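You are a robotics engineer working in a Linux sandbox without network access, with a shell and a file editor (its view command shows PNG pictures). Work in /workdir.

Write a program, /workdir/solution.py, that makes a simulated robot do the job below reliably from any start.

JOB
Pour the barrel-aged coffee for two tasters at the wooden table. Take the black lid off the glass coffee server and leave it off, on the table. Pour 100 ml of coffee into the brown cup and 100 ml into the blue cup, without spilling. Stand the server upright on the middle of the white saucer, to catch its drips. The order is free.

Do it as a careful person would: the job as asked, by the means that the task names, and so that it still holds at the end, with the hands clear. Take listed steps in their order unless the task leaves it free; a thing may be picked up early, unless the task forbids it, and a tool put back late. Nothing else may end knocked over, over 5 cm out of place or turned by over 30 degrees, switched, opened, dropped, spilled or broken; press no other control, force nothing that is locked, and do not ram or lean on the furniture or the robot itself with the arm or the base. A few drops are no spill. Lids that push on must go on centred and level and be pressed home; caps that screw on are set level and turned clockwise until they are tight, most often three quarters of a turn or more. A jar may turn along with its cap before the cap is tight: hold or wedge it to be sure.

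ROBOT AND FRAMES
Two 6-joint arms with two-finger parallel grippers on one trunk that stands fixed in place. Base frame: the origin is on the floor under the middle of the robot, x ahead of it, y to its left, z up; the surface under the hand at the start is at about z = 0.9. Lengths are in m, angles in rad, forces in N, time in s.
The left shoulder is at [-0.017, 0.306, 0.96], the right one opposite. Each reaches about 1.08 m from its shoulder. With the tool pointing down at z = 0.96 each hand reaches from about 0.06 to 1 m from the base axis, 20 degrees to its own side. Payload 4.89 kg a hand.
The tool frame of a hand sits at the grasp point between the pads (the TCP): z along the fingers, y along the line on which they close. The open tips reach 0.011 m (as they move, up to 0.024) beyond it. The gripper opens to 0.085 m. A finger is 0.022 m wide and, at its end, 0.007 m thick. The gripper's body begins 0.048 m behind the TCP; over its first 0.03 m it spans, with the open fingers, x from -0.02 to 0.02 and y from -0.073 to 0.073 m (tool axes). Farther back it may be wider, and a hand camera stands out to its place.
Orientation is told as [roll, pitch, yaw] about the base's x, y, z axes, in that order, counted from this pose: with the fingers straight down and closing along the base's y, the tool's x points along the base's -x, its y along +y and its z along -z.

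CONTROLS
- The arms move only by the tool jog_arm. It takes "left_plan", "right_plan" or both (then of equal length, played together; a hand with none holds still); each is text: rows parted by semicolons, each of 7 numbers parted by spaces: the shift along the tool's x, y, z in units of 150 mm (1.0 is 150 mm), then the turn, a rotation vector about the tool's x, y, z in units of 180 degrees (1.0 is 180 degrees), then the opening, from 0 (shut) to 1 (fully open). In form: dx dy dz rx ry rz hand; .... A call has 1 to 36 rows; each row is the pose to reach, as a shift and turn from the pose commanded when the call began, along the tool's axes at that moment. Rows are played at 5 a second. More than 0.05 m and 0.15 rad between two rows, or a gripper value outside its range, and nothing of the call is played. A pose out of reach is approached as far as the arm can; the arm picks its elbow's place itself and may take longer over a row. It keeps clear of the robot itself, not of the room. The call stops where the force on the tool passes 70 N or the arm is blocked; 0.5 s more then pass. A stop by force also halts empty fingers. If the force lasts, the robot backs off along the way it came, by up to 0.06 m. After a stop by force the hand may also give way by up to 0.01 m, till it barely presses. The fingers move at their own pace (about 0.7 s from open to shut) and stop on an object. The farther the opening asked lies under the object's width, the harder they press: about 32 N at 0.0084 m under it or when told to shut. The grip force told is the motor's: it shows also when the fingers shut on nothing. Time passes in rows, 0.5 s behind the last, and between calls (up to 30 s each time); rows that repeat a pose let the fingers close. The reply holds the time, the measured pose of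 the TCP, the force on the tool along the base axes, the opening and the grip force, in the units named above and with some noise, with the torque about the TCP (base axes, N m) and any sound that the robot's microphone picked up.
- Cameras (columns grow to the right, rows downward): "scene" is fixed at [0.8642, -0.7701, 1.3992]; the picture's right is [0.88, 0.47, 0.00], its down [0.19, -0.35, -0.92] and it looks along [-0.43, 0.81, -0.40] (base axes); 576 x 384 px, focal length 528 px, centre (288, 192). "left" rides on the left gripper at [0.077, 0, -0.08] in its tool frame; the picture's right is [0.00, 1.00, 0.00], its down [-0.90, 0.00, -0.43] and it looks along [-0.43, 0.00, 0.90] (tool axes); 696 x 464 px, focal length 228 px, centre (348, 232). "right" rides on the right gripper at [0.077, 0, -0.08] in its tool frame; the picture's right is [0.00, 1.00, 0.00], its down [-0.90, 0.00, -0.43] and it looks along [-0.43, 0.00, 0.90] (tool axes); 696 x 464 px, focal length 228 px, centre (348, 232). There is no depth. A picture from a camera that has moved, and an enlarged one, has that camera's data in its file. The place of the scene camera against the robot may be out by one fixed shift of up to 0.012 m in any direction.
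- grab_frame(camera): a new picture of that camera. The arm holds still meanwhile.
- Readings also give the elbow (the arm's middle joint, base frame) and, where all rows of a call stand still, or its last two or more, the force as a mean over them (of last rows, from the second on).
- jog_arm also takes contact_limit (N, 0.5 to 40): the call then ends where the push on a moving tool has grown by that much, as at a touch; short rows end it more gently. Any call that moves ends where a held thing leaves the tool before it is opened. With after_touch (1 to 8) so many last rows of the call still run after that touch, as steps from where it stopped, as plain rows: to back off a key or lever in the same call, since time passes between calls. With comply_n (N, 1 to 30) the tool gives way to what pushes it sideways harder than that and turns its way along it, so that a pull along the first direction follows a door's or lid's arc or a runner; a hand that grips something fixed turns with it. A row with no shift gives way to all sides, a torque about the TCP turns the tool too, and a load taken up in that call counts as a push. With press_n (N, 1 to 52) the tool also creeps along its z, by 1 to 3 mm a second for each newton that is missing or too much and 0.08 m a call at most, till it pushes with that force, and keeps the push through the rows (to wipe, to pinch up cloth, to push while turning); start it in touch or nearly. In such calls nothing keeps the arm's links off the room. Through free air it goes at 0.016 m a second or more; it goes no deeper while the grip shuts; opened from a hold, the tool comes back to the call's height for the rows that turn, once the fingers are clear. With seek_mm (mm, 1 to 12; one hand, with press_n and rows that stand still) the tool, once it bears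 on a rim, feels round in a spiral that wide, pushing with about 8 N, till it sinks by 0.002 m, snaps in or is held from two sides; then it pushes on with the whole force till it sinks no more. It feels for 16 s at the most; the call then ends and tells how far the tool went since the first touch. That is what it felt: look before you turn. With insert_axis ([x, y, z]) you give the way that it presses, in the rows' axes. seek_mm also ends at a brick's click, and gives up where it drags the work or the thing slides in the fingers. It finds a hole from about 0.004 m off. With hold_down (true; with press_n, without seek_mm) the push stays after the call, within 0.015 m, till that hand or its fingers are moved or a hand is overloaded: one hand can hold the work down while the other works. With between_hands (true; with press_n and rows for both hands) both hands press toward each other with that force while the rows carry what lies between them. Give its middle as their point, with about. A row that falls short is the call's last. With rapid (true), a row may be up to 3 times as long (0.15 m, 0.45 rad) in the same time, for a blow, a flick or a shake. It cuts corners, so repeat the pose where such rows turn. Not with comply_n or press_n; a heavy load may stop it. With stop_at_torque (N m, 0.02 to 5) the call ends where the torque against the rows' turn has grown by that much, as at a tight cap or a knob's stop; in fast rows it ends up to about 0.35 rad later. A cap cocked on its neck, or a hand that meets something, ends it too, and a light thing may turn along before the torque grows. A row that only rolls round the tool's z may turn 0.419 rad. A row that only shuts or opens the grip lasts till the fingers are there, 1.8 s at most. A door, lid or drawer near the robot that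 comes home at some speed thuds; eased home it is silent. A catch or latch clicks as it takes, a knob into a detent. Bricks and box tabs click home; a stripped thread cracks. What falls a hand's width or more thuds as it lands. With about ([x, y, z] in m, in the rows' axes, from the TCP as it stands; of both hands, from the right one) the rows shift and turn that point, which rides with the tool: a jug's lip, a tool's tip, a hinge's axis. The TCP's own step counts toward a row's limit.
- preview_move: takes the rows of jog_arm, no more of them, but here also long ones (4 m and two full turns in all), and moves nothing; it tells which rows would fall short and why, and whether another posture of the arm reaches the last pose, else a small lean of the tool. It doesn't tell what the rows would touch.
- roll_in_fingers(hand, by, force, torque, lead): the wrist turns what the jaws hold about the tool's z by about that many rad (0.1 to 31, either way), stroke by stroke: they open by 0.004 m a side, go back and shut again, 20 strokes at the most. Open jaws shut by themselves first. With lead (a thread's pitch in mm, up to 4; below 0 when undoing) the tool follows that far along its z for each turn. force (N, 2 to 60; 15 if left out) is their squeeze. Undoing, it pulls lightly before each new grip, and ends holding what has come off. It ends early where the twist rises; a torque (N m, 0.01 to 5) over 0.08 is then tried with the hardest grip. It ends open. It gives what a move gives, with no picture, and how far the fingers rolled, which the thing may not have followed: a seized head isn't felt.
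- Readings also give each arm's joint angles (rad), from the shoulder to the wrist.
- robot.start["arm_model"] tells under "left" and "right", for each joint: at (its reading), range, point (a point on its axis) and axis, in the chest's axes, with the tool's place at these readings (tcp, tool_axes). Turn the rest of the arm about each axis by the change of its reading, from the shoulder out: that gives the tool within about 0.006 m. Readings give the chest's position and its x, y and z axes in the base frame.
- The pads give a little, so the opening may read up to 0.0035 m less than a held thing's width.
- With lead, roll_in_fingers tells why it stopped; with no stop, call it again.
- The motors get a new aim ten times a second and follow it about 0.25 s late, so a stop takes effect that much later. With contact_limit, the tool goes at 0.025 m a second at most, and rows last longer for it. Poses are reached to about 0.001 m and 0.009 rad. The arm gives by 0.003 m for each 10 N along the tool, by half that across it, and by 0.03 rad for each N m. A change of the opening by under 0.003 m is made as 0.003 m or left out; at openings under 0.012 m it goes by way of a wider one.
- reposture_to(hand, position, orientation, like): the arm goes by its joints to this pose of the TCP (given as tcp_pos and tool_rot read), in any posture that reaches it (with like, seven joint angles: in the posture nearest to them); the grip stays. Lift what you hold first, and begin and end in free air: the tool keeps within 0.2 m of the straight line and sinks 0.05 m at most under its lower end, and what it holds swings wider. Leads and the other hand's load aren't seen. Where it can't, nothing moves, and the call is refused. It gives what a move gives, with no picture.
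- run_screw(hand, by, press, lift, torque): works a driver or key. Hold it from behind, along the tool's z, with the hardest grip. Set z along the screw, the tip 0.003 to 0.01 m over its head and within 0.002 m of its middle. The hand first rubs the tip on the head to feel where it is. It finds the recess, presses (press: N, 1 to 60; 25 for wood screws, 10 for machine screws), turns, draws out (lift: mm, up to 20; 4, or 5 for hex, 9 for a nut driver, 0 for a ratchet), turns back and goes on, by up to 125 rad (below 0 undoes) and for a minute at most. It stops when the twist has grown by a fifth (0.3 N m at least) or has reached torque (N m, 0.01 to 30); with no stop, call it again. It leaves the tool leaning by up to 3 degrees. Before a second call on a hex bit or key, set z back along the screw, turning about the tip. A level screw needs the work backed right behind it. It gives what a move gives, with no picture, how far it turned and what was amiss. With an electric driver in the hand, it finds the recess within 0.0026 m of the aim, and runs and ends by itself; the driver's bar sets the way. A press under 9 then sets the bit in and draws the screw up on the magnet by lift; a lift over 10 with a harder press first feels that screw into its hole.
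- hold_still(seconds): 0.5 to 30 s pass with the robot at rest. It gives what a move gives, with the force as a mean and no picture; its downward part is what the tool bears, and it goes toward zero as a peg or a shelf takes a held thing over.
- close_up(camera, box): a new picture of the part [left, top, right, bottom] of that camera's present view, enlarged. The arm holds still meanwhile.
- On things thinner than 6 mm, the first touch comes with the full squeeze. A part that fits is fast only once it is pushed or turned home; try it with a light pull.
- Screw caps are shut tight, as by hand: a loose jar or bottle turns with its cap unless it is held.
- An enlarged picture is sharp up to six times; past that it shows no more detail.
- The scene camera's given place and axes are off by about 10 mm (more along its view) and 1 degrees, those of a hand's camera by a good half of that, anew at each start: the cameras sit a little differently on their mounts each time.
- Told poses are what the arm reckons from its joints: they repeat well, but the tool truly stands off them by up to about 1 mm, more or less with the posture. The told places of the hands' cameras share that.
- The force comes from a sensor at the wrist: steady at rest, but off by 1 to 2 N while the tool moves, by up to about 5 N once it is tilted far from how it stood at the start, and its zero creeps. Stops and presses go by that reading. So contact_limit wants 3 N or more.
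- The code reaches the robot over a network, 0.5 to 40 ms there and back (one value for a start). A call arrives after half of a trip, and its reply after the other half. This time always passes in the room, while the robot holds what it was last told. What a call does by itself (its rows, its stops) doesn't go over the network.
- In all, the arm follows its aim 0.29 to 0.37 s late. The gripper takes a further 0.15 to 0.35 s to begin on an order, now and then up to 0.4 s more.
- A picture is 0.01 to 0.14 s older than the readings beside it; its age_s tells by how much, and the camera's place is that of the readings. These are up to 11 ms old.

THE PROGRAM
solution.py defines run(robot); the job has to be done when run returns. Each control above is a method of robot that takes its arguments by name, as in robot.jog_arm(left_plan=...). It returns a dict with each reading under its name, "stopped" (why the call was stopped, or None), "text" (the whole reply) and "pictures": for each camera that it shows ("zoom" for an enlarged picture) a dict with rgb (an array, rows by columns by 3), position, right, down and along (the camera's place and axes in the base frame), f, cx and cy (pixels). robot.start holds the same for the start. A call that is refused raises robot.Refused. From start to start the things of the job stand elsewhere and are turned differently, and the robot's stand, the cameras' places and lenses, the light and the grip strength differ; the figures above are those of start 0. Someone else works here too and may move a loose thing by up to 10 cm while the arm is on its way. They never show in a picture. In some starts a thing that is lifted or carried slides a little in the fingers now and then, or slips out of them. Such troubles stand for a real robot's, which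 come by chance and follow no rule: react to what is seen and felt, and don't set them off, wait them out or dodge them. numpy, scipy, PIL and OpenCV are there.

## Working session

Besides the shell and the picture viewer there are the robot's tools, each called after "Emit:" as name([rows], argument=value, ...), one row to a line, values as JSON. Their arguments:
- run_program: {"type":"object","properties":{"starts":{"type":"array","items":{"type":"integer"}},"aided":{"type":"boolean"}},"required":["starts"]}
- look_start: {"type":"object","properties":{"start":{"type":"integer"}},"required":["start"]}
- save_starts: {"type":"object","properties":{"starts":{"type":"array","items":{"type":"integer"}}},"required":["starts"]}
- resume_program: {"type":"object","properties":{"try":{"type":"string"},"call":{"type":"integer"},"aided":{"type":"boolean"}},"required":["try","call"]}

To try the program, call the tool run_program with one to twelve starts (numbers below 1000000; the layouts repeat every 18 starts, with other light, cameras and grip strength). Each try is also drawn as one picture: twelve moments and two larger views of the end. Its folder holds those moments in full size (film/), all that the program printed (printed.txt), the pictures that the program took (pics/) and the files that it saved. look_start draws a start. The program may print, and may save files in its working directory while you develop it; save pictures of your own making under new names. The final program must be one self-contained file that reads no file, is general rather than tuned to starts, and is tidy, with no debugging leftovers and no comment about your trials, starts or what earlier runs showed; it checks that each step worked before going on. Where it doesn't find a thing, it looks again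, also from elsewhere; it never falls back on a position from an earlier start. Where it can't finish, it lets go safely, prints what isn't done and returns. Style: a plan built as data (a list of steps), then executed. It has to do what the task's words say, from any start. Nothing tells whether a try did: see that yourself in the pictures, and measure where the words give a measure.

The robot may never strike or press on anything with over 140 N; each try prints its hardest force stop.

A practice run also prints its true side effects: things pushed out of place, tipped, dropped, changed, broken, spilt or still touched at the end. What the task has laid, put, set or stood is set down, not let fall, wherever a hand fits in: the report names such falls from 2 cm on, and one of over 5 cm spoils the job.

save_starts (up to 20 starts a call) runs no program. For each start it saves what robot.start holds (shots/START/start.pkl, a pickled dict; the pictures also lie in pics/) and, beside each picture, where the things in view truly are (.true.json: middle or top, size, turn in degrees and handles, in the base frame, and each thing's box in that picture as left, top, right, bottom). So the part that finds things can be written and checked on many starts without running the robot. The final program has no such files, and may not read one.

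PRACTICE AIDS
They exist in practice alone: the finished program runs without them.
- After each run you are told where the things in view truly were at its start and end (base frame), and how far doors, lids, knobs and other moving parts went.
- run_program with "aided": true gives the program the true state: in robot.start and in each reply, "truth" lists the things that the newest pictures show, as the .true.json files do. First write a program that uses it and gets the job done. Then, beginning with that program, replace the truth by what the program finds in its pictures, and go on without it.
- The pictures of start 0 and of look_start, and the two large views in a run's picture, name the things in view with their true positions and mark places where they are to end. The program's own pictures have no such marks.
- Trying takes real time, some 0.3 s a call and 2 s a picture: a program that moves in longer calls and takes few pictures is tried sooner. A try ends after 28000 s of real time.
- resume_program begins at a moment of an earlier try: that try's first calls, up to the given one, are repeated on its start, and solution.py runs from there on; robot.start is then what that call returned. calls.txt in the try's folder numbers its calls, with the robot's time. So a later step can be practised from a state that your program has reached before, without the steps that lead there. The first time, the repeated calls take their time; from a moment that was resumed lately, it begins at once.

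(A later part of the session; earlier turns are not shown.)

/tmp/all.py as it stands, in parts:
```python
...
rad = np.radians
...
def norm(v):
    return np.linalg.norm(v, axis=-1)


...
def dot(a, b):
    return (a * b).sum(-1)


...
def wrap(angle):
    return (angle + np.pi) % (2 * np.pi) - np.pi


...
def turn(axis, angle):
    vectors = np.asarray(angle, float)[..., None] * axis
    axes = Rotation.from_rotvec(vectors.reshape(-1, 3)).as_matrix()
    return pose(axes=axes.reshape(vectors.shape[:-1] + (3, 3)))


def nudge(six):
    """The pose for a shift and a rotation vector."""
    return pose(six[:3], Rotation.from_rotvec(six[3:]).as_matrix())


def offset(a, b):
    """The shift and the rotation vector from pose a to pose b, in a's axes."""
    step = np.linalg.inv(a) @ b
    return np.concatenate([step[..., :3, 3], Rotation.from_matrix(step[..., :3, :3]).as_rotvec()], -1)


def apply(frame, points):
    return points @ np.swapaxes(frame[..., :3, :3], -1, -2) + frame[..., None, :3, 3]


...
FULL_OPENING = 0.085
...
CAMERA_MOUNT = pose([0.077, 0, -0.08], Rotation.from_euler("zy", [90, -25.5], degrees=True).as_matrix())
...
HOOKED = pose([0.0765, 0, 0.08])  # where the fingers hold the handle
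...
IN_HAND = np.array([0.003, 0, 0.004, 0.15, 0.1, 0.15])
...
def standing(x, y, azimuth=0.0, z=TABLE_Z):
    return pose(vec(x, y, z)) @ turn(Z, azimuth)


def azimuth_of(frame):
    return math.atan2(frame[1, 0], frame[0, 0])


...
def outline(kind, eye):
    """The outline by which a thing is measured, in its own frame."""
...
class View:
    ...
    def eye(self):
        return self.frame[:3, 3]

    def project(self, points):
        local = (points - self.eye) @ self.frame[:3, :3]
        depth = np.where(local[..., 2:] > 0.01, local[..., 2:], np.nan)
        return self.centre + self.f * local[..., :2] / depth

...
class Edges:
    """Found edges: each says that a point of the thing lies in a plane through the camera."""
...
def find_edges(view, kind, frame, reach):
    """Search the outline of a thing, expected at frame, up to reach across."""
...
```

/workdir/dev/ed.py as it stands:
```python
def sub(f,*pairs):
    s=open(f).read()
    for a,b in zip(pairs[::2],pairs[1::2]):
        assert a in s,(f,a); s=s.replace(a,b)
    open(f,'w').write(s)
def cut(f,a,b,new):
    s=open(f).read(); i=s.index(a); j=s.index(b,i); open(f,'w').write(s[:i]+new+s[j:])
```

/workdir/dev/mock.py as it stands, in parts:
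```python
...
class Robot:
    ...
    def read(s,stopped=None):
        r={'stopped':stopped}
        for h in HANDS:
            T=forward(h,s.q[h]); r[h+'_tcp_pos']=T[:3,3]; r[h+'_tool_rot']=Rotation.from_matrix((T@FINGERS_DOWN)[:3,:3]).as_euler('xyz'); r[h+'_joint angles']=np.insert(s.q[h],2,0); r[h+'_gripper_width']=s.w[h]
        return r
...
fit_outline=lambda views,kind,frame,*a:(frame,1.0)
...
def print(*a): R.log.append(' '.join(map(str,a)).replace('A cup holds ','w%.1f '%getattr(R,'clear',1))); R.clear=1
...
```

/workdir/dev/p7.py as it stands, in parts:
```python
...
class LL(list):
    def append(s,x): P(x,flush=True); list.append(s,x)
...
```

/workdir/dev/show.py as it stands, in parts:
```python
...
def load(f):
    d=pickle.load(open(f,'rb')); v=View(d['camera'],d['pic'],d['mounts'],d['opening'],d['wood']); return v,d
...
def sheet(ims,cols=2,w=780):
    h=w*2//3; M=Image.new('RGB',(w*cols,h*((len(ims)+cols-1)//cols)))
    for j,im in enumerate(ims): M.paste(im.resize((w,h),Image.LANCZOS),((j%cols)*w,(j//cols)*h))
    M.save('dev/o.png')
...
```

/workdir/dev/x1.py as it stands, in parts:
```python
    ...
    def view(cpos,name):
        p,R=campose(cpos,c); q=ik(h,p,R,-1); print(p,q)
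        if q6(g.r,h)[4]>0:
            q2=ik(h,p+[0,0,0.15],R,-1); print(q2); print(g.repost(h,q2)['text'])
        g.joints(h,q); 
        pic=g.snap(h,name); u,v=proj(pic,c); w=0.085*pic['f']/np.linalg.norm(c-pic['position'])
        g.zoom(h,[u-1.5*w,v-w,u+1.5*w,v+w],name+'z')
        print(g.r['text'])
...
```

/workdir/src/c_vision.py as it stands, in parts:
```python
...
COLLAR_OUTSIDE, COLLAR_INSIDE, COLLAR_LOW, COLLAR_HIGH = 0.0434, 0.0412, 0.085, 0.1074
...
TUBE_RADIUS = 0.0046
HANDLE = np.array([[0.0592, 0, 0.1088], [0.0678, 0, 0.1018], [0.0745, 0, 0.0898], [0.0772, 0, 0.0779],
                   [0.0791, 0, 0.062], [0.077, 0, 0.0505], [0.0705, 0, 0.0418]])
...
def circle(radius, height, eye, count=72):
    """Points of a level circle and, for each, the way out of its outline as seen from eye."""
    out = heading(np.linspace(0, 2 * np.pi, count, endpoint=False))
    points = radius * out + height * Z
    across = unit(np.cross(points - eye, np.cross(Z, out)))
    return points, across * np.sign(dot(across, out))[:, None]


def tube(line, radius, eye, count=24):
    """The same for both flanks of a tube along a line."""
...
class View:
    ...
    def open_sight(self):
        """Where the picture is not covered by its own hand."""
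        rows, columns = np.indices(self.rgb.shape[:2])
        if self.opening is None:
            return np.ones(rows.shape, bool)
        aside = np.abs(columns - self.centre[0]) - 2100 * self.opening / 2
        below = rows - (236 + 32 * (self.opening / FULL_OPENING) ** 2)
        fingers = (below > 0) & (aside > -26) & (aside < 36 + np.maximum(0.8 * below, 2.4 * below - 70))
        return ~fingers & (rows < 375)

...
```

View /workdir/dev/o.png

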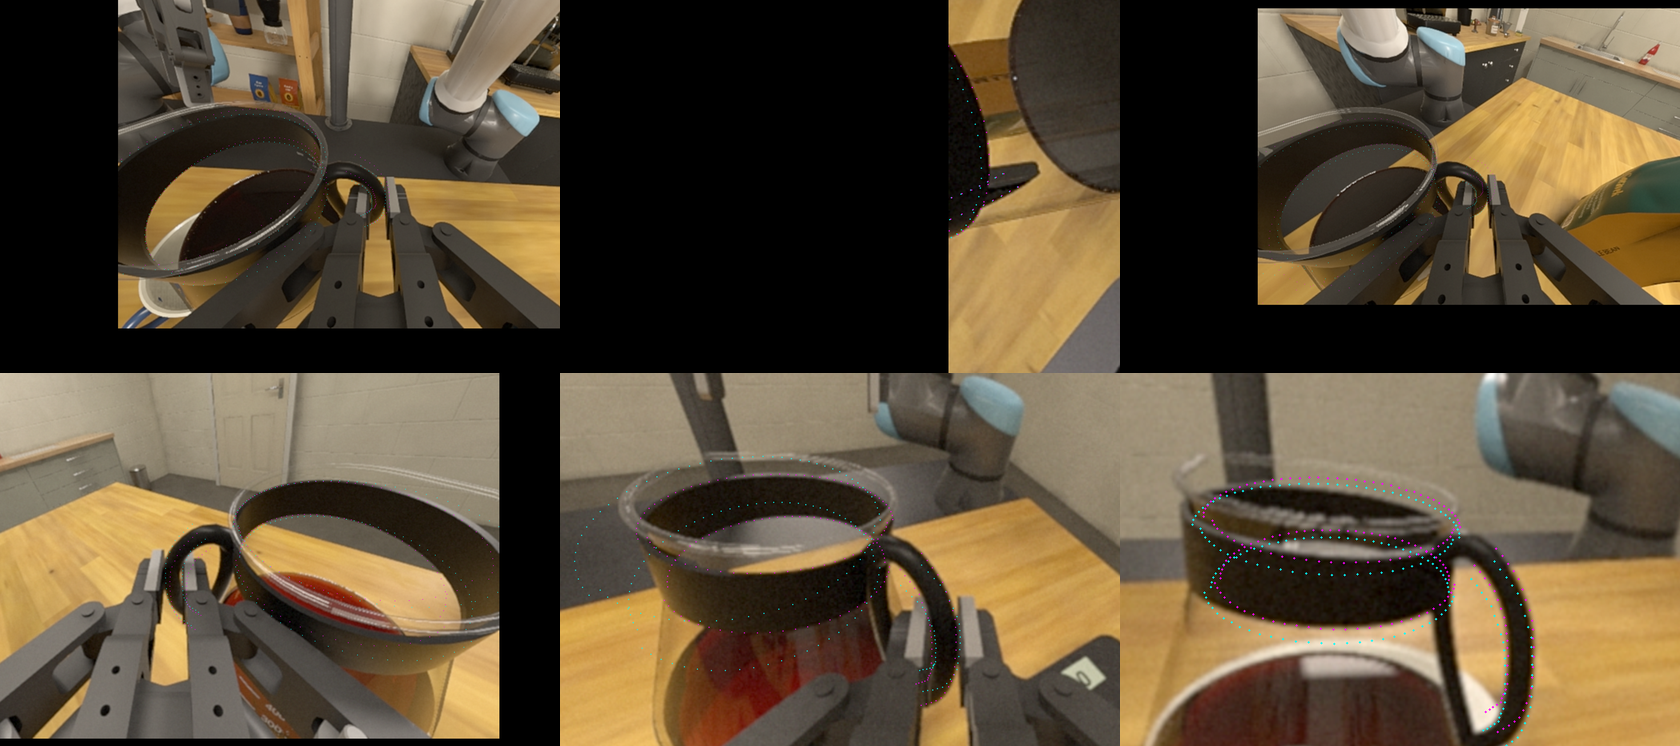

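```bash
cd /workdir && export OMP_NUM_THREADS=1 OPENBLAS_NUM_THREADS=1 && cat > dev/h1.py <<'E'
exec(open('dev/show.py').read().split("if __name__")[0])
import re,os
np.set_printoptions(precision=1)
def dataset():
    D=[]
    for run in sorted(glob.glob('runs/03[67]_start*')+glob.glob('runs/04*_start*')):
        for f in sorted(glob.glob(run+'/v*_server.pkl')):
            d=pickle.load(open(f,'rb')); t=[t for t in d['truth'] or [] if t['name']=='coffee server']
            if t and d['opening'] is not None and d['opening']<0.02: D.append((f,t[0]))
    return D
def err(fr,t):
    c=apply(fr,np.array([[0.0113,0,0.06]]))[0]-t['centre']
    return norm(c[:2])*1000, np.degrees(wrap(azimuth_of(fr)-rad(t['yaw'])-np.pi)), np.degrees(np.arccos(min(1,fr[2,2])))-t['tilt']
def evaluate(fit,D,name,show=6):
    R=[]
    for f,t in D:
        v,d=load(f); fr,s=fit(v,d['before']); R.append((*err(fr,t),s))
    R=np.array(R); bad=(R[:,0]>5.5)|(abs(R[:,1])>5)|(abs(R[:,2])>4)
    print(name,len(R),'pos med %.1f p95 %.1f max %.1f'%tuple(np.percentile(R[:,0],[50,95,100])),'az rms %.1f tilt rms %.1f'%(np.sqrt((R[:,1]**2).mean()),np.sqrt((R[:,2]**2).mean())),'bad',bad.sum(),'share p2 %.2f med %.2f'%tuple(np.percentile(R[:,3],[2,50])),flush=True)
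    for i in np.argsort(-R[:,0])[:show]: print('   ',D[i][0][5:-11],R[i,:3],'%.2f'%R[i,3],'T',D[i][1]['tilt'])
    return R
if __name__=='__main__':
    D=dataset(); evaluate(fit_held,D,'now',14)
E
time python3 dev/h1.py; cat /tmp/mock1.txt
```

```text
now 273 pos med 1.7 p95 5.6 max 9.9 az rms 2.9 tilt rms 1.8 bad 38 share p2 0.28 med 0.52
    036_start44/v087 [ 9.9 -8.9  6.9] 0.44 T 1
    040_start61/v083 [8.9 7.1 5. ] 0.49 T 1
    041_start78/v295 [8.7 7.1 4.7] 0.26 T 1
    041_start78/v465 [7.7 8.  7.5] 0.48 T 0
    041_start76/v191 [ 7.6 -6.   1.4] 0.58 T 1
    041_start76/v203 [ 7.  -5.3  2.4] 0.56 T 1
    041_start76/v156 [ 6.9 -4.1  1. ] 0.56 T 1
    037_start49/v122 [ 6.8 -1.6  2.4] 0.52 T 1
    037_start43/v241 [ 6.7 -3.8  3.2] 0.55 T 1
    041_start79/v241 [ 6.1 -3.3  2.9] 0.54 T 1
    040_start62/v087 [ 6.  -9.2 -0.6] 0.53 T 4
    037_start49/v194 [ 5.7 -5.9  0.1] 0.62 T 4
    037_start47/v221 [ 5.7 -2.   2.9] 0.31 T 0
    037_start49/v237 [ 5.7 -5.   0.2] 0.70 T 6
real	3m24.773s
user	2m6.068s
sys	0m1.640s
```

```bash
cd /workdir && export OMP_NUM_THREADS=1 OPENBLAS_NUM_THREADS=1 && cat > dev/h2.py <<'E'
exec(open('dev/h1.py').read().split("if __name__=='__main__':\n    D=")[0])
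def pic(f,fit=fit_held,kind='collar'):
    v,d=load(f); t=[t for t in d['truth'] if t['name']=='coffee server'][0]; fr,s=fit(v,d['before'])
    tr=standing(0,0,rad(t['yaw'])+np.pi,0); tr[:3,3]=np.array(t['centre'])-apply(tr,np.array([[0.0113,0,0.06]]))[0]
    S=4; im=Image.fromarray((255*(v.rgb/255)**0.55).astype(np.uint8)).resize((696*S,464*S),Image.BICUBIC); D=ImageDraw.Draw(im)
    for F,col in ((tr,'cyan'),(fr,'magenta')):
        own,_=outline('server',apply(np.linalg.inv(F),v.eye[None])[0]); U=v.project(apply(F,own))*S
        for u in U:
            if np.isfinite(u).all(): D.ellipse([u[0]-2.5,u[1]-2.5,u[0]+2.5,u[1]+2.5],fill=col)
    lo,hi=np.nanmin(U,0).clip(0),np.minimum(np.nanmax(U,0),[696*S,464*S]); c=(lo+hi)/2; w=max(hi[0]-lo[0],1.5*(hi[1]-lo[1]))*0.55
    print(f,np.array(err(fr,t)),s); return im.crop([c[0]-w,c[1]-w/1.5,c[0]+w,c[1]+w/1.5])
if __name__=='__main__': sheet([pic('runs/%s_server.pkl'%a) for a in sys.argv[1:]],2,800)
E
python3 dev/h2.py 036_start44/v087 040_start61/v083 041_start78/v465 041_start76/v191
```

```text
runs/036_start44/v087_server.pkl [ 9.9 -8.9  6.9] 0.43749999999999994
runs/040_start61/v083_server.pkl [8.9 7.1 5. ] 0.4930555555555555
runs/041_start78/v465_server.pkl [7.7 8.  7.5] 0.47916666666666663
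runs/041_start76/v191_server.pkl [ 7.6 -6.   1.4] 0.576388888888889
```

View /workdir/dev/o.png

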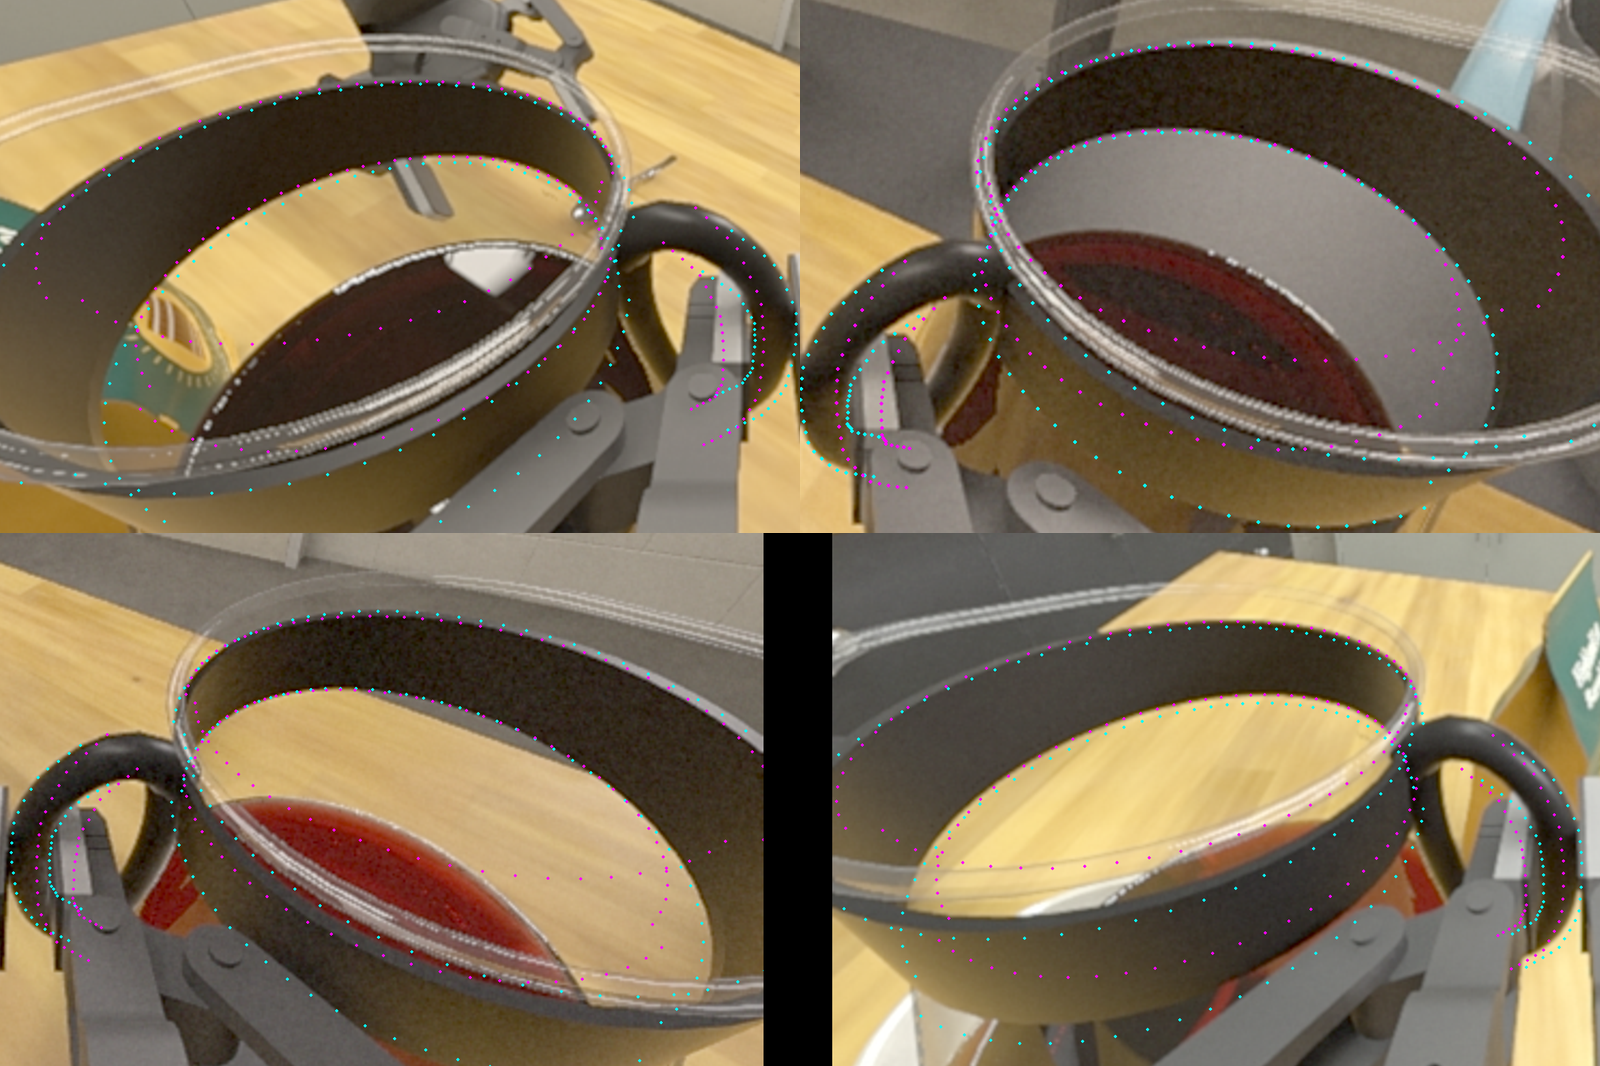

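```bash
cd /workdir && export OMP_NUM_THREADS=1 OPENBLAS_NUM_THREADS=1 && cat /tmp/mock1.txt; pgrep -fc mock.py; cat > dev/h3.py <<'E'
exec(open('dev/h1.py').read().split("if __name__=='__main__':\n    D=")[0])
CFG=dict(mm=0,kind='collar',x=0.003,pen=2,log=0,reach=(0.01,0.004,0.002),seeds=(0,-12,12))
def misses(self, frame, mount=None):
    camera = self.view.frame if mount is None else self.view.told @ nudge(mount)
    local = apply(np.linalg.inv(camera) @ frame, self.points); d=norm(local)
    return dot(self.planes, local) / np.maximum(d/min(self.view.f, 600),CFG['mm']*1e-3)
Edges.misses=misses
def fit(view, frame):
    play=IN_HAND.copy(); play[0]=CFG['x']
    swings = [HOOKED @ turn(X, roll) @ turn(Z, yaw) @ np.linalg.inv(HOOKED) for roll, yaw in itertools.product(rad(CFG['seeds']), repeat=2)]
    fits = [fit_outline([view], CFG['kind'], frame @ swing, CFG['reach'], play, HOOKED) for swing in swings]
    return max(fits, key=lambda fit: fit[1] - CFG['pen'] * norm(offset(frame @ HOOKED, fit[0] @ HOOKED)[:3]))
D=dataset()[::2]+[x for x in dataset()[1::2] if any(k in x[0] for k in ('44/v087','61/v083','78/v295','78/v465','76/v191','76/v203','78/v131','78/v219','49/v122','43/v241','62/v087','71/v288'))]
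base=dict(CFG)
for a in sys.argv[1:]:
    CFG.update(base); CFG.update(eval('dict(%s)'%a)); evaluate(fit,D,a,4)
E
python3 dev/h3.py "" "mm=0.7" "mm=0.7,kind='server'" "mm=1,kind='server',x=0.001"
```

```text
7
 144 pos med 1.7 p95 6.8 max 9.9 az rms 3.1 tilt rms 1.9 bad 27 share p2 0.30 med 0.52
    036_start44/v087 [ 9.9 -8.9  6.9] 0.44 T 1
    040_start61/v083 [8.9 7.1 5. ] 0.49 T 1
    041_start78/v295 [8.7 7.1 4.7] 0.26 T 1
    041_start78/v465 [7.7 8.  7.5] 0.48 T 0
mm=0.7 144 pos med 1.7 p95 7.0 max 37.3 az rms 3.3 tilt rms 2.7 bad 26 share p2 0.31 med 0.54
    041_start72/v143 [37.3 -9.3 14.3] 0.22 T 0
    041_start78/v295 [23.8 14.3  8.7] 0.33 T 1
    041_start78/v219 [10.3 -0.5  9.8] 0.22 T 1
    036_start44/v087 [ 8.9 -8.   6.8] 0.46 T 1
mm=0.7,kind='server' 144 pos med 1.7 p95 6.6 max 37.5 az rms 3.3 tilt rms 2.9 bad 23 share p2 0.23 med 0.41
    041_start72/v143 [37.5 -9.7 14. ] 0.17 T 0
    041_start78/v295 [23.8 14.6  8.2] 0.24 T 1
    040_start62/v079 [10.9 -9.7  4.1] 0.35 T 1
    036_start44/v087 [ 8.7 -7.7  6.7] 0.34 T 1
mm=1,kind='server',x=0.001 144 pos med 1.9 p95 7.2 max 21.9 az rms 3.5 tilt rms 2.8 bad 29 share p2 0.24 med 0.42
    041_start78/v295 [21.9 16.1  7.6] 0.25 T 1
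    041_start78/v219 [ 9.8 -0.6  9.9] 0.20 T 1
    036_start44/v087 [ 9.  -8.2  6.8] 0.40 T 1
    041_start72/v143 [ 8.3  3.2 12.2] 0.21 T 0
```

```bash
cd /workdir && export OMP_NUM_THREADS=1 OPENBLAS_NUM_THREADS=1 && cat > dev/h4.py <<'E'
exec(open('dev/h1.py').read().split("if __name__=='__main__':\n    D=")[0])
def pic(f,kind='server'):
    v,d=load(f); t=[t for t in d['truth'] if t['name']=='coffee server'][0]
    tr=standing(0,0,rad(t['yaw'])+np.pi,0); tr[:3,3]=np.array(t['centre'])-apply(tr,np.array([[0.0113,0,0.06]]))[0]
    fr,s=fit_outline([v],'collar',tr,(0.002,0.002),IN_HAND,HOOKED); e=find_edges(v,kind,fr,0.002); m=e.misses(fr)
    S=4; im=Image.fromarray((255*(v.rgb/255)**0.55).astype(np.uint8)).resize((696*S,464*S),Image.BICUBIC); D=ImageDraw.Draw(im)
    own,_=outline(kind,apply(np.linalg.inv(fr),v.eye[None])[0]); U=v.project(apply(fr,own))*S
    for u in U:
        if np.isfinite(u).all(): D.ellipse([u[0]-2.5,u[1]-2.5,u[0]+2.5,u[1]+2.5],fill='red')
    for u,k in zip(v.project(apply(fr,e.points))*S,m): D.ellipse([u[0]-4,u[1]-4,u[0]+4,u[1]+4],fill='lime' if abs(k)<1 else 'blue' if k>0 else 'yellow')
    lo,hi=np.nanmin(U,0).clip(0),np.minimum(np.nanmax(U,0),[696*S,464*S]); c=(lo+hi)/2; w=max(hi[0]-lo[0],1.5*(hi[1]-lo[1]))*0.55
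    print(f,np.array(err(fr,t)),s,'before',np.array(err(d['before'],t))); return im.crop([c[0]-w,c[1]-w/1.5,c[0]+w,c[1]+w/1.5])
if __name__=='__main__': sheet([pic('runs/%s_server.pkl'%a) for a in sys.argv[1:]],2,800)
E
python3 dev/h4.py 036_start44/v087 041_start78/v295 041_start78/v465 041_start76/v191
```

```text
runs/036_start44/v087_server.pkl [ 1.1 -0.6  0.2] 0.3958333333333333 before [ 1.6  0.2 -0.6]
runs/041_start78/v295_server.pkl [1.5 1.6 0. ] 0.3055555555555555 before [ 5.2  2.9 -0.7]
runs/041_start78/v465_server.pkl [ 1.4 -1.   0.6] 0.39583333333333337 before [4.3 3.  0.2]
runs/041_start76/v191_server.pkl [ 2.6 -2.  -0.4] 0.5347222222222222 before [ 6.6 -3.7 -0.7]
```

View /workdir/dev/o.png

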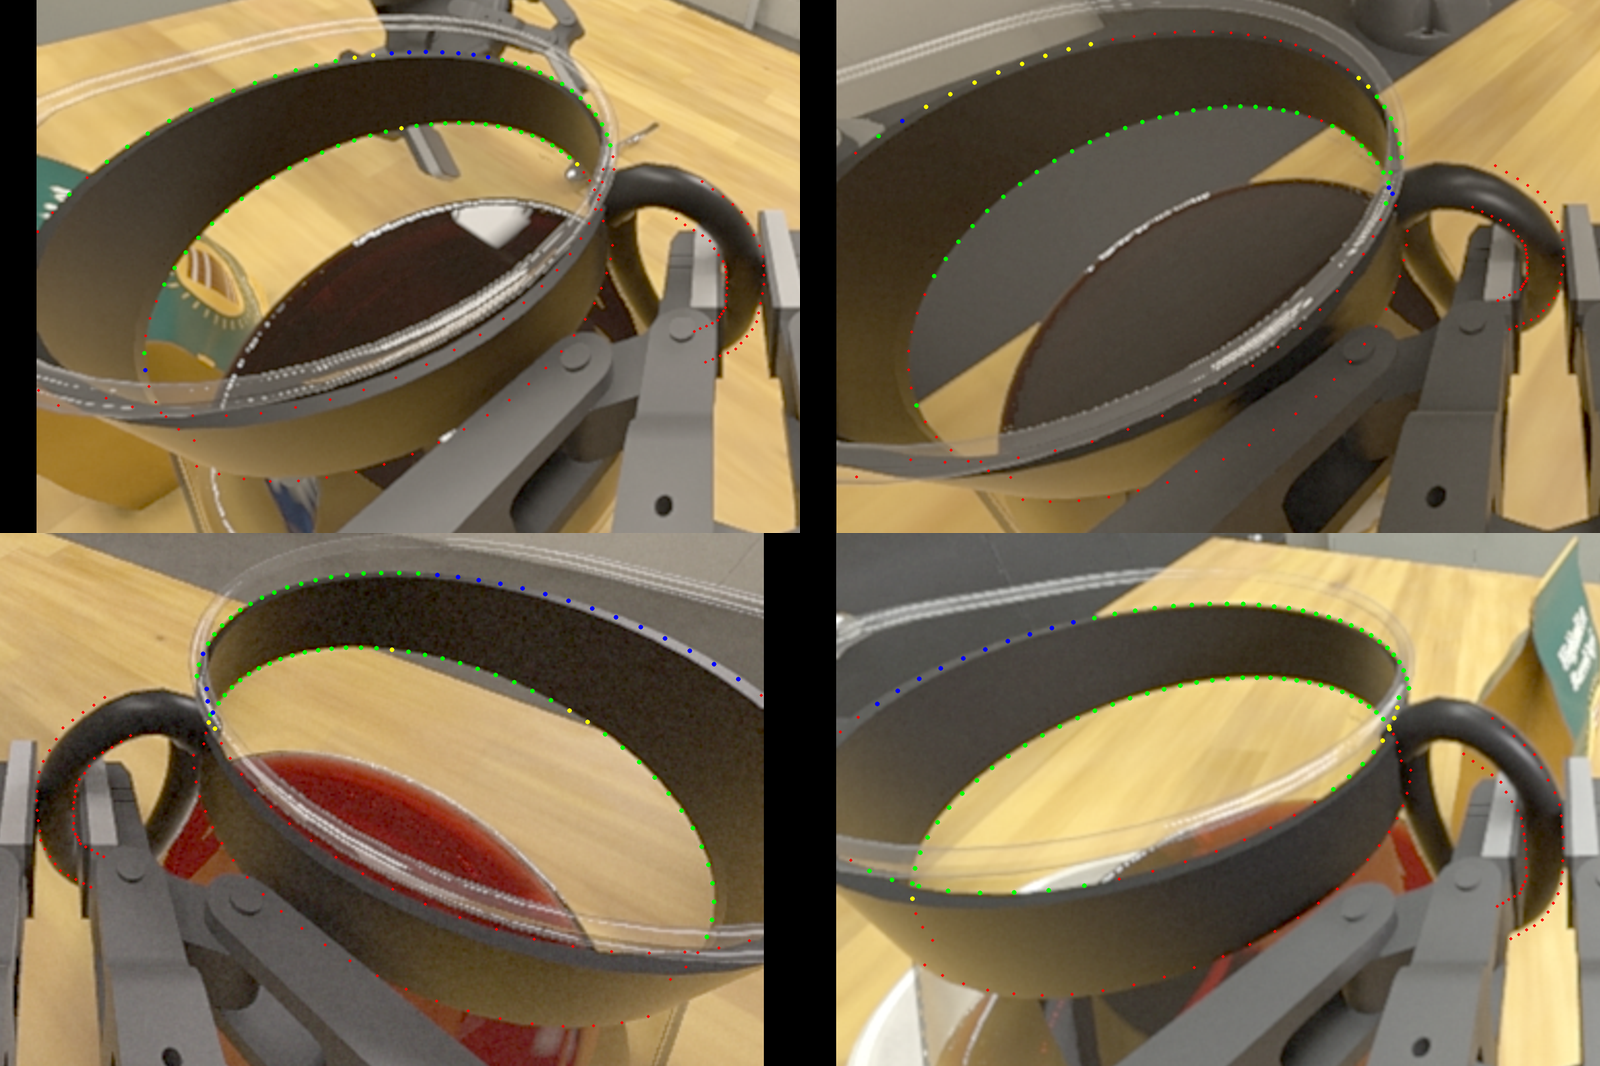

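```bash
cd /workdir && export OMP_NUM_THREADS=1 OPENBLAS_NUM_THREADS=1 && python3 - <<'E'
exec(open('dev/show.py').read().split("if __name__")[0])
ims=[]
for a in ['036_start44/v087','041_start76/v191','041_start78/v465','041_start101/v266']:
    v,d=load('runs/%s_server.pkl'%a); im=(255*(v.rgb/255)**0.6); m=v.open_sight; e=m^ndimage.binary_erosion(m); im[e]=(255,0,0)
    im[::20,::20]=(0,255,255)
    ims.append(Image.fromarray(im.astype(np.uint8)).crop((138,170,558,450))); print(d['opening'],v.f,d['mounts'][d['camera']]*1000)
sheet(ims,2,720)
E
cat /tmp/mock1.txt
```

```text
0.0109 228.4 [-6.75 -2.95 -0.75  5.13 -2.51  1.45]
0.0105 228.4 [ 5.27 -2.93 -5.17 10.62  3.22 13.09]
0.0108 228.4 [ -0.38  -5.26  -3.56   0.54 -19.27   5.52]
0.0108 228.4 [ 0.77  1.76 -6.39  0.84 -1.17  4.91]
```

View /workdir/dev/o.png

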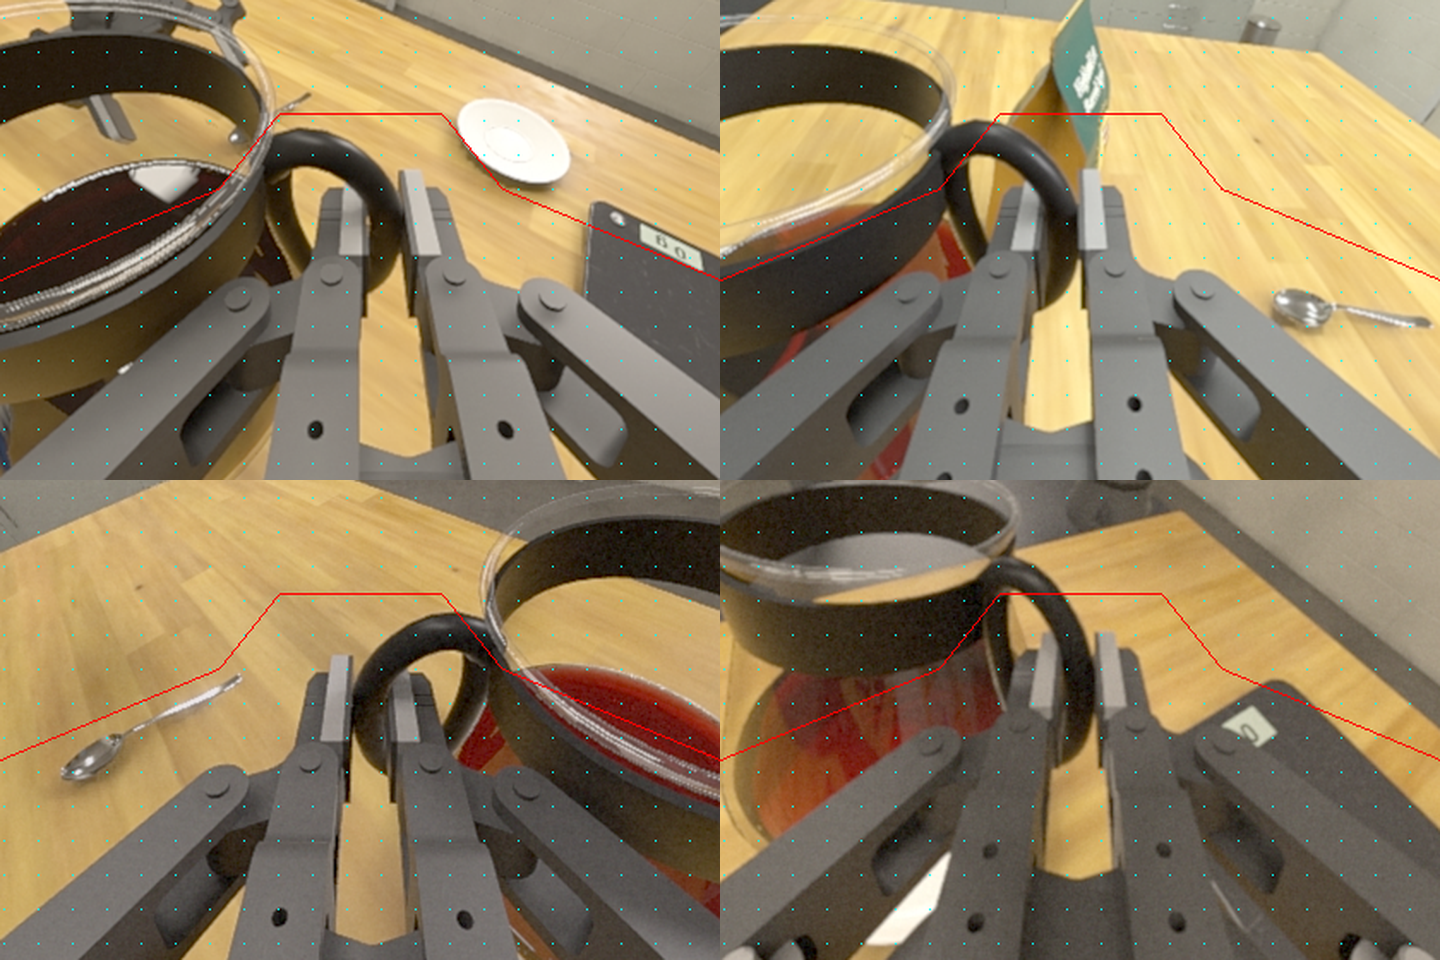

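```bash
cd /workdir && export OMP_NUM_THREADS=1 OPENBLAS_NUM_THREADS=1 && python3 - <<'E'
import sys; sys.path.insert(0,'dev')
from ed import sub,cut
V='src/c_vision.py'
sub(V,'''        aside = np.abs(columns - self.centre[0]) - 2100 * self.opening / 2
        below = rows - (236 + 32 * (self.opening / FULL_OPENING) ** 2)
''','''        tips = np.array([[0.011, 0, 0.024 - 0.0135 * (self.opening / FULL_OPENING) ** 2]])
        column, row = self.project(apply(self.told @ np.linalg.inv(CAMERA_MOUNT), tips))[0]
        aside, below = np.abs(columns - column) - 2100 * self.opening / 2, rows - row + 6
''')
s=open('dev/h3.py').read()
s=s.replace("def fit(view, frame):","""_ol=outline
def outline(kind,eye):
    if kind not in ('server','collar'): return _ol(kind,eye)
    parts = [tube(HANDLE, TUBE_RADIUS, eye)] if kind == "server" else []
    for height, side in ((COLLAR_HIGH, 1), (COLLAR_LOW, -1)):
        for radius, outward in ((COLLAR_OUTSIDE, 1), (COLLAR_INSIDE, -1)):
            top=side==1 and outward==1
            points, across = circle(CFG['R'] if top else radius, height, eye, CFG['n'] if top else 72)
            shows = dot(points[:, :2], points[:, :2] - eye[:2]) * side * outward > 0
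            parts.append((points[shows], outward * across[shows]))
    return tuple(np.concatenate(p) for p in zip(*parts))
def fit(view, frame):""").replace("CFG=dict(","CFG=dict(R=COLLAR_OUTSIDE,n=72,")
open('dev/h3.py','w').write(s)
E
cat /tmp/mock1.txt; python3 dev/h3.py "" "kind='server'" "kind='server',n=24" "kind='server',R=0.0426,n=36,mm=0.7"
```

```text
 144 pos med 1.7 p95 4.7 max 8.6 az rms 2.9 tilt rms 2.1 bad 16 share p2 0.31 med 0.54
    041_start78/v295 [8.6 6.3 3.9] 0.26 T 1
    041_start76/v191 [ 6.9 -4.3  1.4] 0.57 T 1
    037_start43/v241 [ 6.6 -3.7  3.2] 0.57 T 1
    037_start49/v194 [ 5.7 -6.   0.1] 0.62 T 4
kind='server' 144 pos med 1.6 p95 4.7 max 7.1 az rms 2.8 tilt rms 2.1 bad 15 share p2 0.23 med 0.41
    037_start49/v122 [ 7.1 -1.8  2.4] 0.39 T 1
    040_start63/v227 [6.3 3.9 1.8] 0.38 T 1
    037_start49/v194 [ 5.7 -6.   0.1] 0.47 T 4
    041_start78/v131 [  5.6 -11.8  18.3] 0.13 T 0
kind='server',n=24 144 pos med 1.6 p95 4.1 max 19.6 az rms 2.6 tilt rms 2.4 bad 12 share p2 0.23 med 0.37
    041_start78/v131 [ 19.6 -12.8  24.4] 0.14 T 0
    037_start49/v122 [ 7.2 -3.1  2.7] 0.33 T 1
    040_start62/v132 [  5.8 -10.7  -3.2] 0.35 T 7
    037_start49/v194 [ 5.6 -5.9  0.1] 0.40 T 4
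kind='server',R=0.0426,n=36,mm=0.7 144 pos med 1.7 p95 4.0 max 9.7 az rms 2.5 tilt rms 2.0 bad 13 share p2 0.25 med 0.39
    041_start78/v131 [9.7 0.2 6. ] 0.16 T 0
    041_start78/v219 [ 6.9 -1.7 16. ] 0.14 T 1
    041_start72/v143 [5.3 0.5 3.9] 0.25 T 0
    037_start49/v194 [ 4.9 -5.4  0.5] 0.43 T 4
```

```bash
cd /workdir && export OMP_NUM_THREADS=1 OPENBLAS_NUM_THREADS=1; pgrep -af "python3 dev/mock.py" | tail -2; python3 - <<'E'
s=open('dev/h3.py').read()
s=s.replace("def fit(view, frame):","""import inspect
_src=open('src/c_vision.py').read(); _src=_src[_src.index('def find_edges'):_src.index('def fit_outline')]
exec(_src.replace('''/ view.wood_colour[0]''','''/ view.wood_colour[0]
    profile = (profile + 0.03) ** CFG['g']''').replace('> 0.018','> CFG["th"]'))
def fit(view, frame):""").replace("CFG=dict(","CFG=dict(g=1,th=0.018,")
open('dev/h3.py','w').write(s)
E
python3 dev/h3.py "kind='server',R=0.0426,n=36,mm=0.7,th=0.01" "kind='server',R=0.0426,n=36,mm=0.7,g=0.5,th=0.012"  "kind='server',n=36,g=0.5,th=0.012"; cat /tmp/mock1.txt
```

```text
9463 sh -c timeout 400 python3 dev/mock.py 71 || echo 71 TIMEOUT
9464 timeout 400 python3 dev/mock.py 71
kind='server',R=0.0426,n=36,mm=0.7,th=0.01 144 pos med 1.7 p95 4.2 max 8.4 az rms 2.6 tilt rms 2.1 bad 12 share p2 0.25 med 0.41
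    041_start78/v131 [ 8.4 -3.4 10.2] 0.16 T 0
    041_start78/v219 [ 7.6 -3.9 12.8] 0.21 T 1
    037_start51/v156 [  7.5 -10.   11.1] 0.27 T 1
    041_start72/v187 [5.9 6.1 4.9] 0.28 T 0
kind='server',R=0.0426,n=36,mm=0.7,g=0.5,th=0.012 144 pos med 1.5 p95 3.9 max 7.4 az rms 2.5 tilt rms 1.3 bad 9 share p2 0.27 med 0.41
    041_start78/v131 [ 7.4 -2.8  7.8] 0.22 T 0
    036_start40/v155 [ 5.4 -1.4  2.9] 0.37 T 0
    037_start49/v194 [ 5.2 -5.7  0.1] 0.42 T 4
    041_start72/v143 [ 5.1 -1.   2.8] 0.26 T 0
kind='server',n=36,g=0.5,th=0.012 144 pos med 1.6 p95 4.7 max 8.3 az rms 2.6 tilt rms 1.4 bad 11 share p2 0.27 med 0.38
    036_start40/v155 [ 8.3 -4.3  4.5] 0.33 T 0
    041_start78/v131 [ 7.1 -3.6  8.8] 0.18 T 0
    037_start49/v194 [ 5.9 -6.  -0.1] 0.41 T 4
    040_start62/v132 [  5.5 -11.8  -3. ] 0.39 T 7
18 TIMEOUT
19 261s  moved 2 to [ 0.76 -0.12] R-1/+1/p8/s6 c w1.0 (0.34,0.11,-60) L+1/-1/p23/s6 HIGH45 c w1.0 s0.7 (0.37,-0.05,-70) Done.
20 365s  moved 3 to [0.98 0.16] R-1/+1/p16/s6 c w1.0 c w1.0 (0.70,-0.17,-100) L-1/+1/p16/s6 s0.5 (0.98,0.16,-110) Done.
21 229s  moved 3 to [1.01 0.1 ] R+1/+1/p23/s6 (0.42,-0.17,100) R-1/-1/p16/s6 c w1.0 (0.62,0.11,100) L-1/-1/p8/s6 c w1.0 s0.5 (1.01,0.10,80) Done.
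22 95s  moved 3 to [0.84 0.17] R-1/+1/p16 c w1.0 c w1.0 s0.6 (0.84,0.17,-60) Done.
23 96s  moved 0 to [ 0.37 -0.15] R+1/+1/p16/s6 (0.42,-0.29,60) L-1/-1/p16/s6 c w0.9 c w1.0 s0.5 (1.00,0.08,80) Done.
24 86s  moved 2 to [0.78 0.02] L-1/+1/p16/s6 (0.66,-0.13,-100) R-1/+1/p16/s6 c w1.0 c w1.0 s0.5 (0.97,-0.02,-80) Done.
25 51s  moved 2 to [ 0.86 -0.2 ] L+1/-1/p23/s12 (0.30,0.11,-40) R-1/+1/p8/s6 c w1.0 c w1.0 s0.7 (0.39,-0.08,-80) Done.
26 121s  moved 3 to [0.98 0.01] R+1/-1/p23/s6 c w1.0 c w1.0 s0.7 (0.98,0.01,160) Done.
27 150s  moved 0 to [ 0.49 -0.  ] R+1/+1/p16/s6 (0.50,-0.29,80) R-1/-1/p16/s6 c w1.0 c w1.0 s0.6 (0.80,-0.02,130) Done.
28 146s  moved 2 to [0.5  0.06] R+1/-1/p23/s6 c w1.0 c w1.0 s0.6 (0.94,0.07,160) Done.
29 81s  moved 3 to [ 0.33 -0.01] pinch left R-1/+1/p8 HIGH70 c w1.0 (0.34,0.15,0) R+1/+1/p16/s12 HIGH70 c w1.0 s0.7 (0.33,-0.01,40) Done.
30 77s  moved 0 to [ 0.46 -0.06] R-1/+1/p16/s6 c w1.0 c w1.0 s0.6 (0.86,-0.05,-60) Done.
31 98s  moved 3 to [0.98 0.1 ] L+1/-1/p23/s12 (0.50,-0.05,-40) R-1/+1/p16/s6 c w1.0 c w1.0 (0.82,0.07,-80) L-1/+1/p16/s6 s0.5 (0.98,0.10,-110) Done.
32 78s  moved 0 to [0.81 0.28] pinch left R-1/+1/p16/s6 c w1.0 c w0.8 s0.7 (0.28,-0.07,-70) Done.
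33 79s  moved 3 to [ 0.71 -0.07] L-1/+1/p16/s6 c w1.0 c w1.0 s0.6 (0.71,-0.07,-100) Done.
34 65s  moved 0 to [ 0.52 -0.23] R-1/-1/p8/s6 c w1.0 c w1.0 s0.6 (0.96,0.06,130) Done.
35 60s  moved 0 to [ 0.36 -0.16] L-1/+1/p16/s6 (0.74,-0.05,-100) R-1/+1/p8/s6 c w1.0 HIGH45 c w1.0 s0.5 (0.96,0.06,-80) Done.
36 53s  moved 2 to [0.36 0.15] L-1/-1/p16/s6 (0.90,0.03,100) R-1/-1/p16/s6 c w1.0 HIGH25 c w1.0 s0.7 (0.72,0.10,130) Done.
37 45s  moved 0 to [0.76 0.16] R-1/+1/p8/s6 c w1.0 c w1.0 s0.7 (0.37,-0.05,-70) Done.
38 58s  moved 0 to [ 0.5  -0.19] R+1/-1/p23/s6 c w1.0 c w1.0 (0.62,-0.09,-140) L-1/+1/p8/s6 s0.5 (1.03,0.16,-110) Done.
39 50s  moved 3 to [0.9  0.02] R+1/+1/p23 HIGH25 c w0.9 (0.42,-0.17,100) R-1/-1/p16/s6 c w1.0 s0.5 (0.90,0.02,110) Done.
40 80s  moved 2 to [0.43 0.15] R-1/+1/p16 c w1.0 c w1.0 s0.6 (0.83,0.12,-60) Done.
41 73s  moved 2 to [ 0.75 -0.09] R+1/-1/p16/s6 c w1.0 c w1.0 (0.30,-0.01,-140) L-1/+1/p8/s6 s0.5 (1.00,0.08,-120) Done.
42 93s  moved 0 to [ 0.43 -0.3 ] L-1/+1/p23/s6 (0.70,-0.13,-100) R-1/+1/p16/s6 c w1.0 c w1.0 s0.5 (0.97,-0.02,-80) Done.
43 67s  moved 2 to [ 0.85 -0.19] L-1/-1/p16/s6 c w1.0 (0.38,-0.29,60) R+1/+1/p16/s12 c w1.0 s0.8 (0.39,-0.08,30) Done.
44 76s  moved 0 to [ 0.66 -0.26] R-1/+1/p16/s12 c w1.0 HIGH25 c w1.0 s0.5 (0.98,-0.04,-90) Done.
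45 102s  moved 3 to [ 0.73 -0.06] R+1/+1/p16/s6 (0.42,-0.25,100) R-1/-1/p16/s6 c w1.0 c w1.0 s0.7 (0.73,-0.06,130) Done.
46 121s  moved 3 to [ 0.91 -0.02] R+1/-1/p23/s6 c w1.0 c w1.0 s0.6 (0.91,-0.02,150) Done.
47 7s calls 56 rows 922 gap 102 moved 0 to [0.94 0.09] ! there is no way to take the lid off. Not done: take the lid off and lay it on the table; pour 100 ml into one cup; pour 100 ml into the other cup; stand the server on the middle of the saucer; take the hands clear.
48 103s  moved 0 to [ 0.47 -0.13] R+1/-1/p23/s6 (0.46,-0.09,-80) R-1/+1/p16/s6 c w0.8 c w1.0 s0.6 (0.86,-0.05,-60) Done.
49 97s  moved 0 to [ 0.52 -0.3 ] L-1/-1/p16/s6 HIGH70 c w1.0 c w1.0 (0.46,0.03,60) L-1/-1/p0/s18 s0.4 (1.06,0.11,100) Done.
50 70s  moved 3 to [ 0.35 -0.11] L-1/+1/p23/s6 (0.62,-0.13,-100) R-1/+1/p16/s6 c w1.0 c w1.0 s0.7 (0.35,-0.11,-80) Done.
51 82s  moved 3 to [ 0.84 -0.05] L-1/+1/p16/s6 c w1.0 c w1.0 s0.6 (0.84,-0.05,-110) Done.
52 81s  moved 3 to [ 0.91 -0.  ] R-1/-1/p8/s6 c w1.0 c w1.0 s0.6 (0.91,-0.00,130) Done.
53 75s  moved 3 to [ 0.99 -0.01] L-1/+1/p23/s12 (0.78,-0.01,-100) R-1/+1/p8/s6 c w1.0 HIGH45 c w1.0 s0.5 (0.99,-0.01,-80) Done.
54 75s  moved 1 to [ 0.28 -0.26] L-1/-1/p16/s6 (0.30,-0.05,60) L+1/+1/p16/s6 c w1.0 c w1.0 s0.8 (0.72,0.10,150) Done.
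55 77s  moved 3 to [ 0.43 -0.06] R-1/+1/p8/s6 c w1.0 c w1.0 s0.7 (0.43,-0.06,-80) Done.
56 125s  moved 1 to [0.37 0.13] R-1/+1/p16/s6 c w1.0 (0.78,-0.17,-100) L-1/+1/p8/s6 c w1.0 s0.5 (1.03,0.16,-110) Done.
57 87s  moved 0 to [0.53 0.09] R+1/+1/p23 HIGH25 c w0.9 (0.42,-0.09,140) R-1/-1/p16/s6 c w1.0 s0.5 (0.94,0.06,130) Done.
58 137s  moved 2 to [0.48 0.24] R-1/+1/p16 c w1.0 c w1.0 s0.7 (0.83,0.12,-50) Done.
59 133s  moved 3 to [1.05 0.05] R+1/-1/p16/s6 c w0.8 c w1.0 (0.38,0.03,-120) R+1/-1/p23/s12 s0.6 (1.05,0.05,160) Done.
60 147s  moved 0 to [ 0.57 -0.29] L-1/+1/p16/s6 (0.78,-0.13,-100) R-1/+1/p16/s6 c w1.0 c w1.0 s0.5 (0.97,-0.02,-80) Done.
61 78s  moved 1 to [ 1.05 -0.14] L+1/-1/p23/s12 (0.30,0.11,-40) R-1/+1/p8/s6 c w1.0 c w1.0 s0.7 (0.39,-0.08,-80) Done.
62 139s  moved 1 to [0.33 0.03] R-1/+1/p8/s6 c w1.0 c w0.9 s0.5 (0.98,-0.04,-80) Done.
63 131s  moved 1 to [ 0.35 -0.01] R+1/+1/p16/s6 (0.38,-0.21,100) R-1/-1/p16/s6 c w1.0 c w1.0 s0.6 (0.80,-0.02,130) Done.
64 148s  moved 3 to [0.88 0.15] R+1/-1/p23/s6 c w1.0 c w1.0 s0.7 (0.88,0.15,170) Done.
65 54s  moved 0 to [0.84 0.12] R-1/+1/p8 HIGH70 c w1.0 (0.70,-0.17,-40) R+1/+1/p16/s12 HIGH70 c w1.0 s0.7 (0.40,0.02,50) Done.
66 133s  moved 3 to [ 0.86 -0.1 ] R-1/+1/p16/s6 c w1.0 c w1.0 s0.6 (0.86,-0.10,-70) Done.
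67 TIMEOUT
68 105s  moved 1 to [ 0.95 -0.13] L-1/+1/p23/s6 (0.70,-0.13,-100) R-1/+1/p16/s6 c w1.0 HIGH70 c w1.0 s0.7 (0.28,-0.07,-70) Done.
69 121s  moved 0 to [ 0.36 -0.25] L-1/+1/p16/s6 c w1.0 c w1.0 s0.6 (0.77,0.00,-90) Done.
70 93s  moved 2 to [ 0.68 -0.01] R+1/+1/p23 HIGH25 c w1.0 HIGH25 c w1.0 s0.6 (0.96,0.06,-40) Done.
71 69s  moved 3 to [0.89 0.01] L+1/+1/p23/s12 c w0.9 c w1.0 s0.7 (0.89,0.01,160) Done.
```

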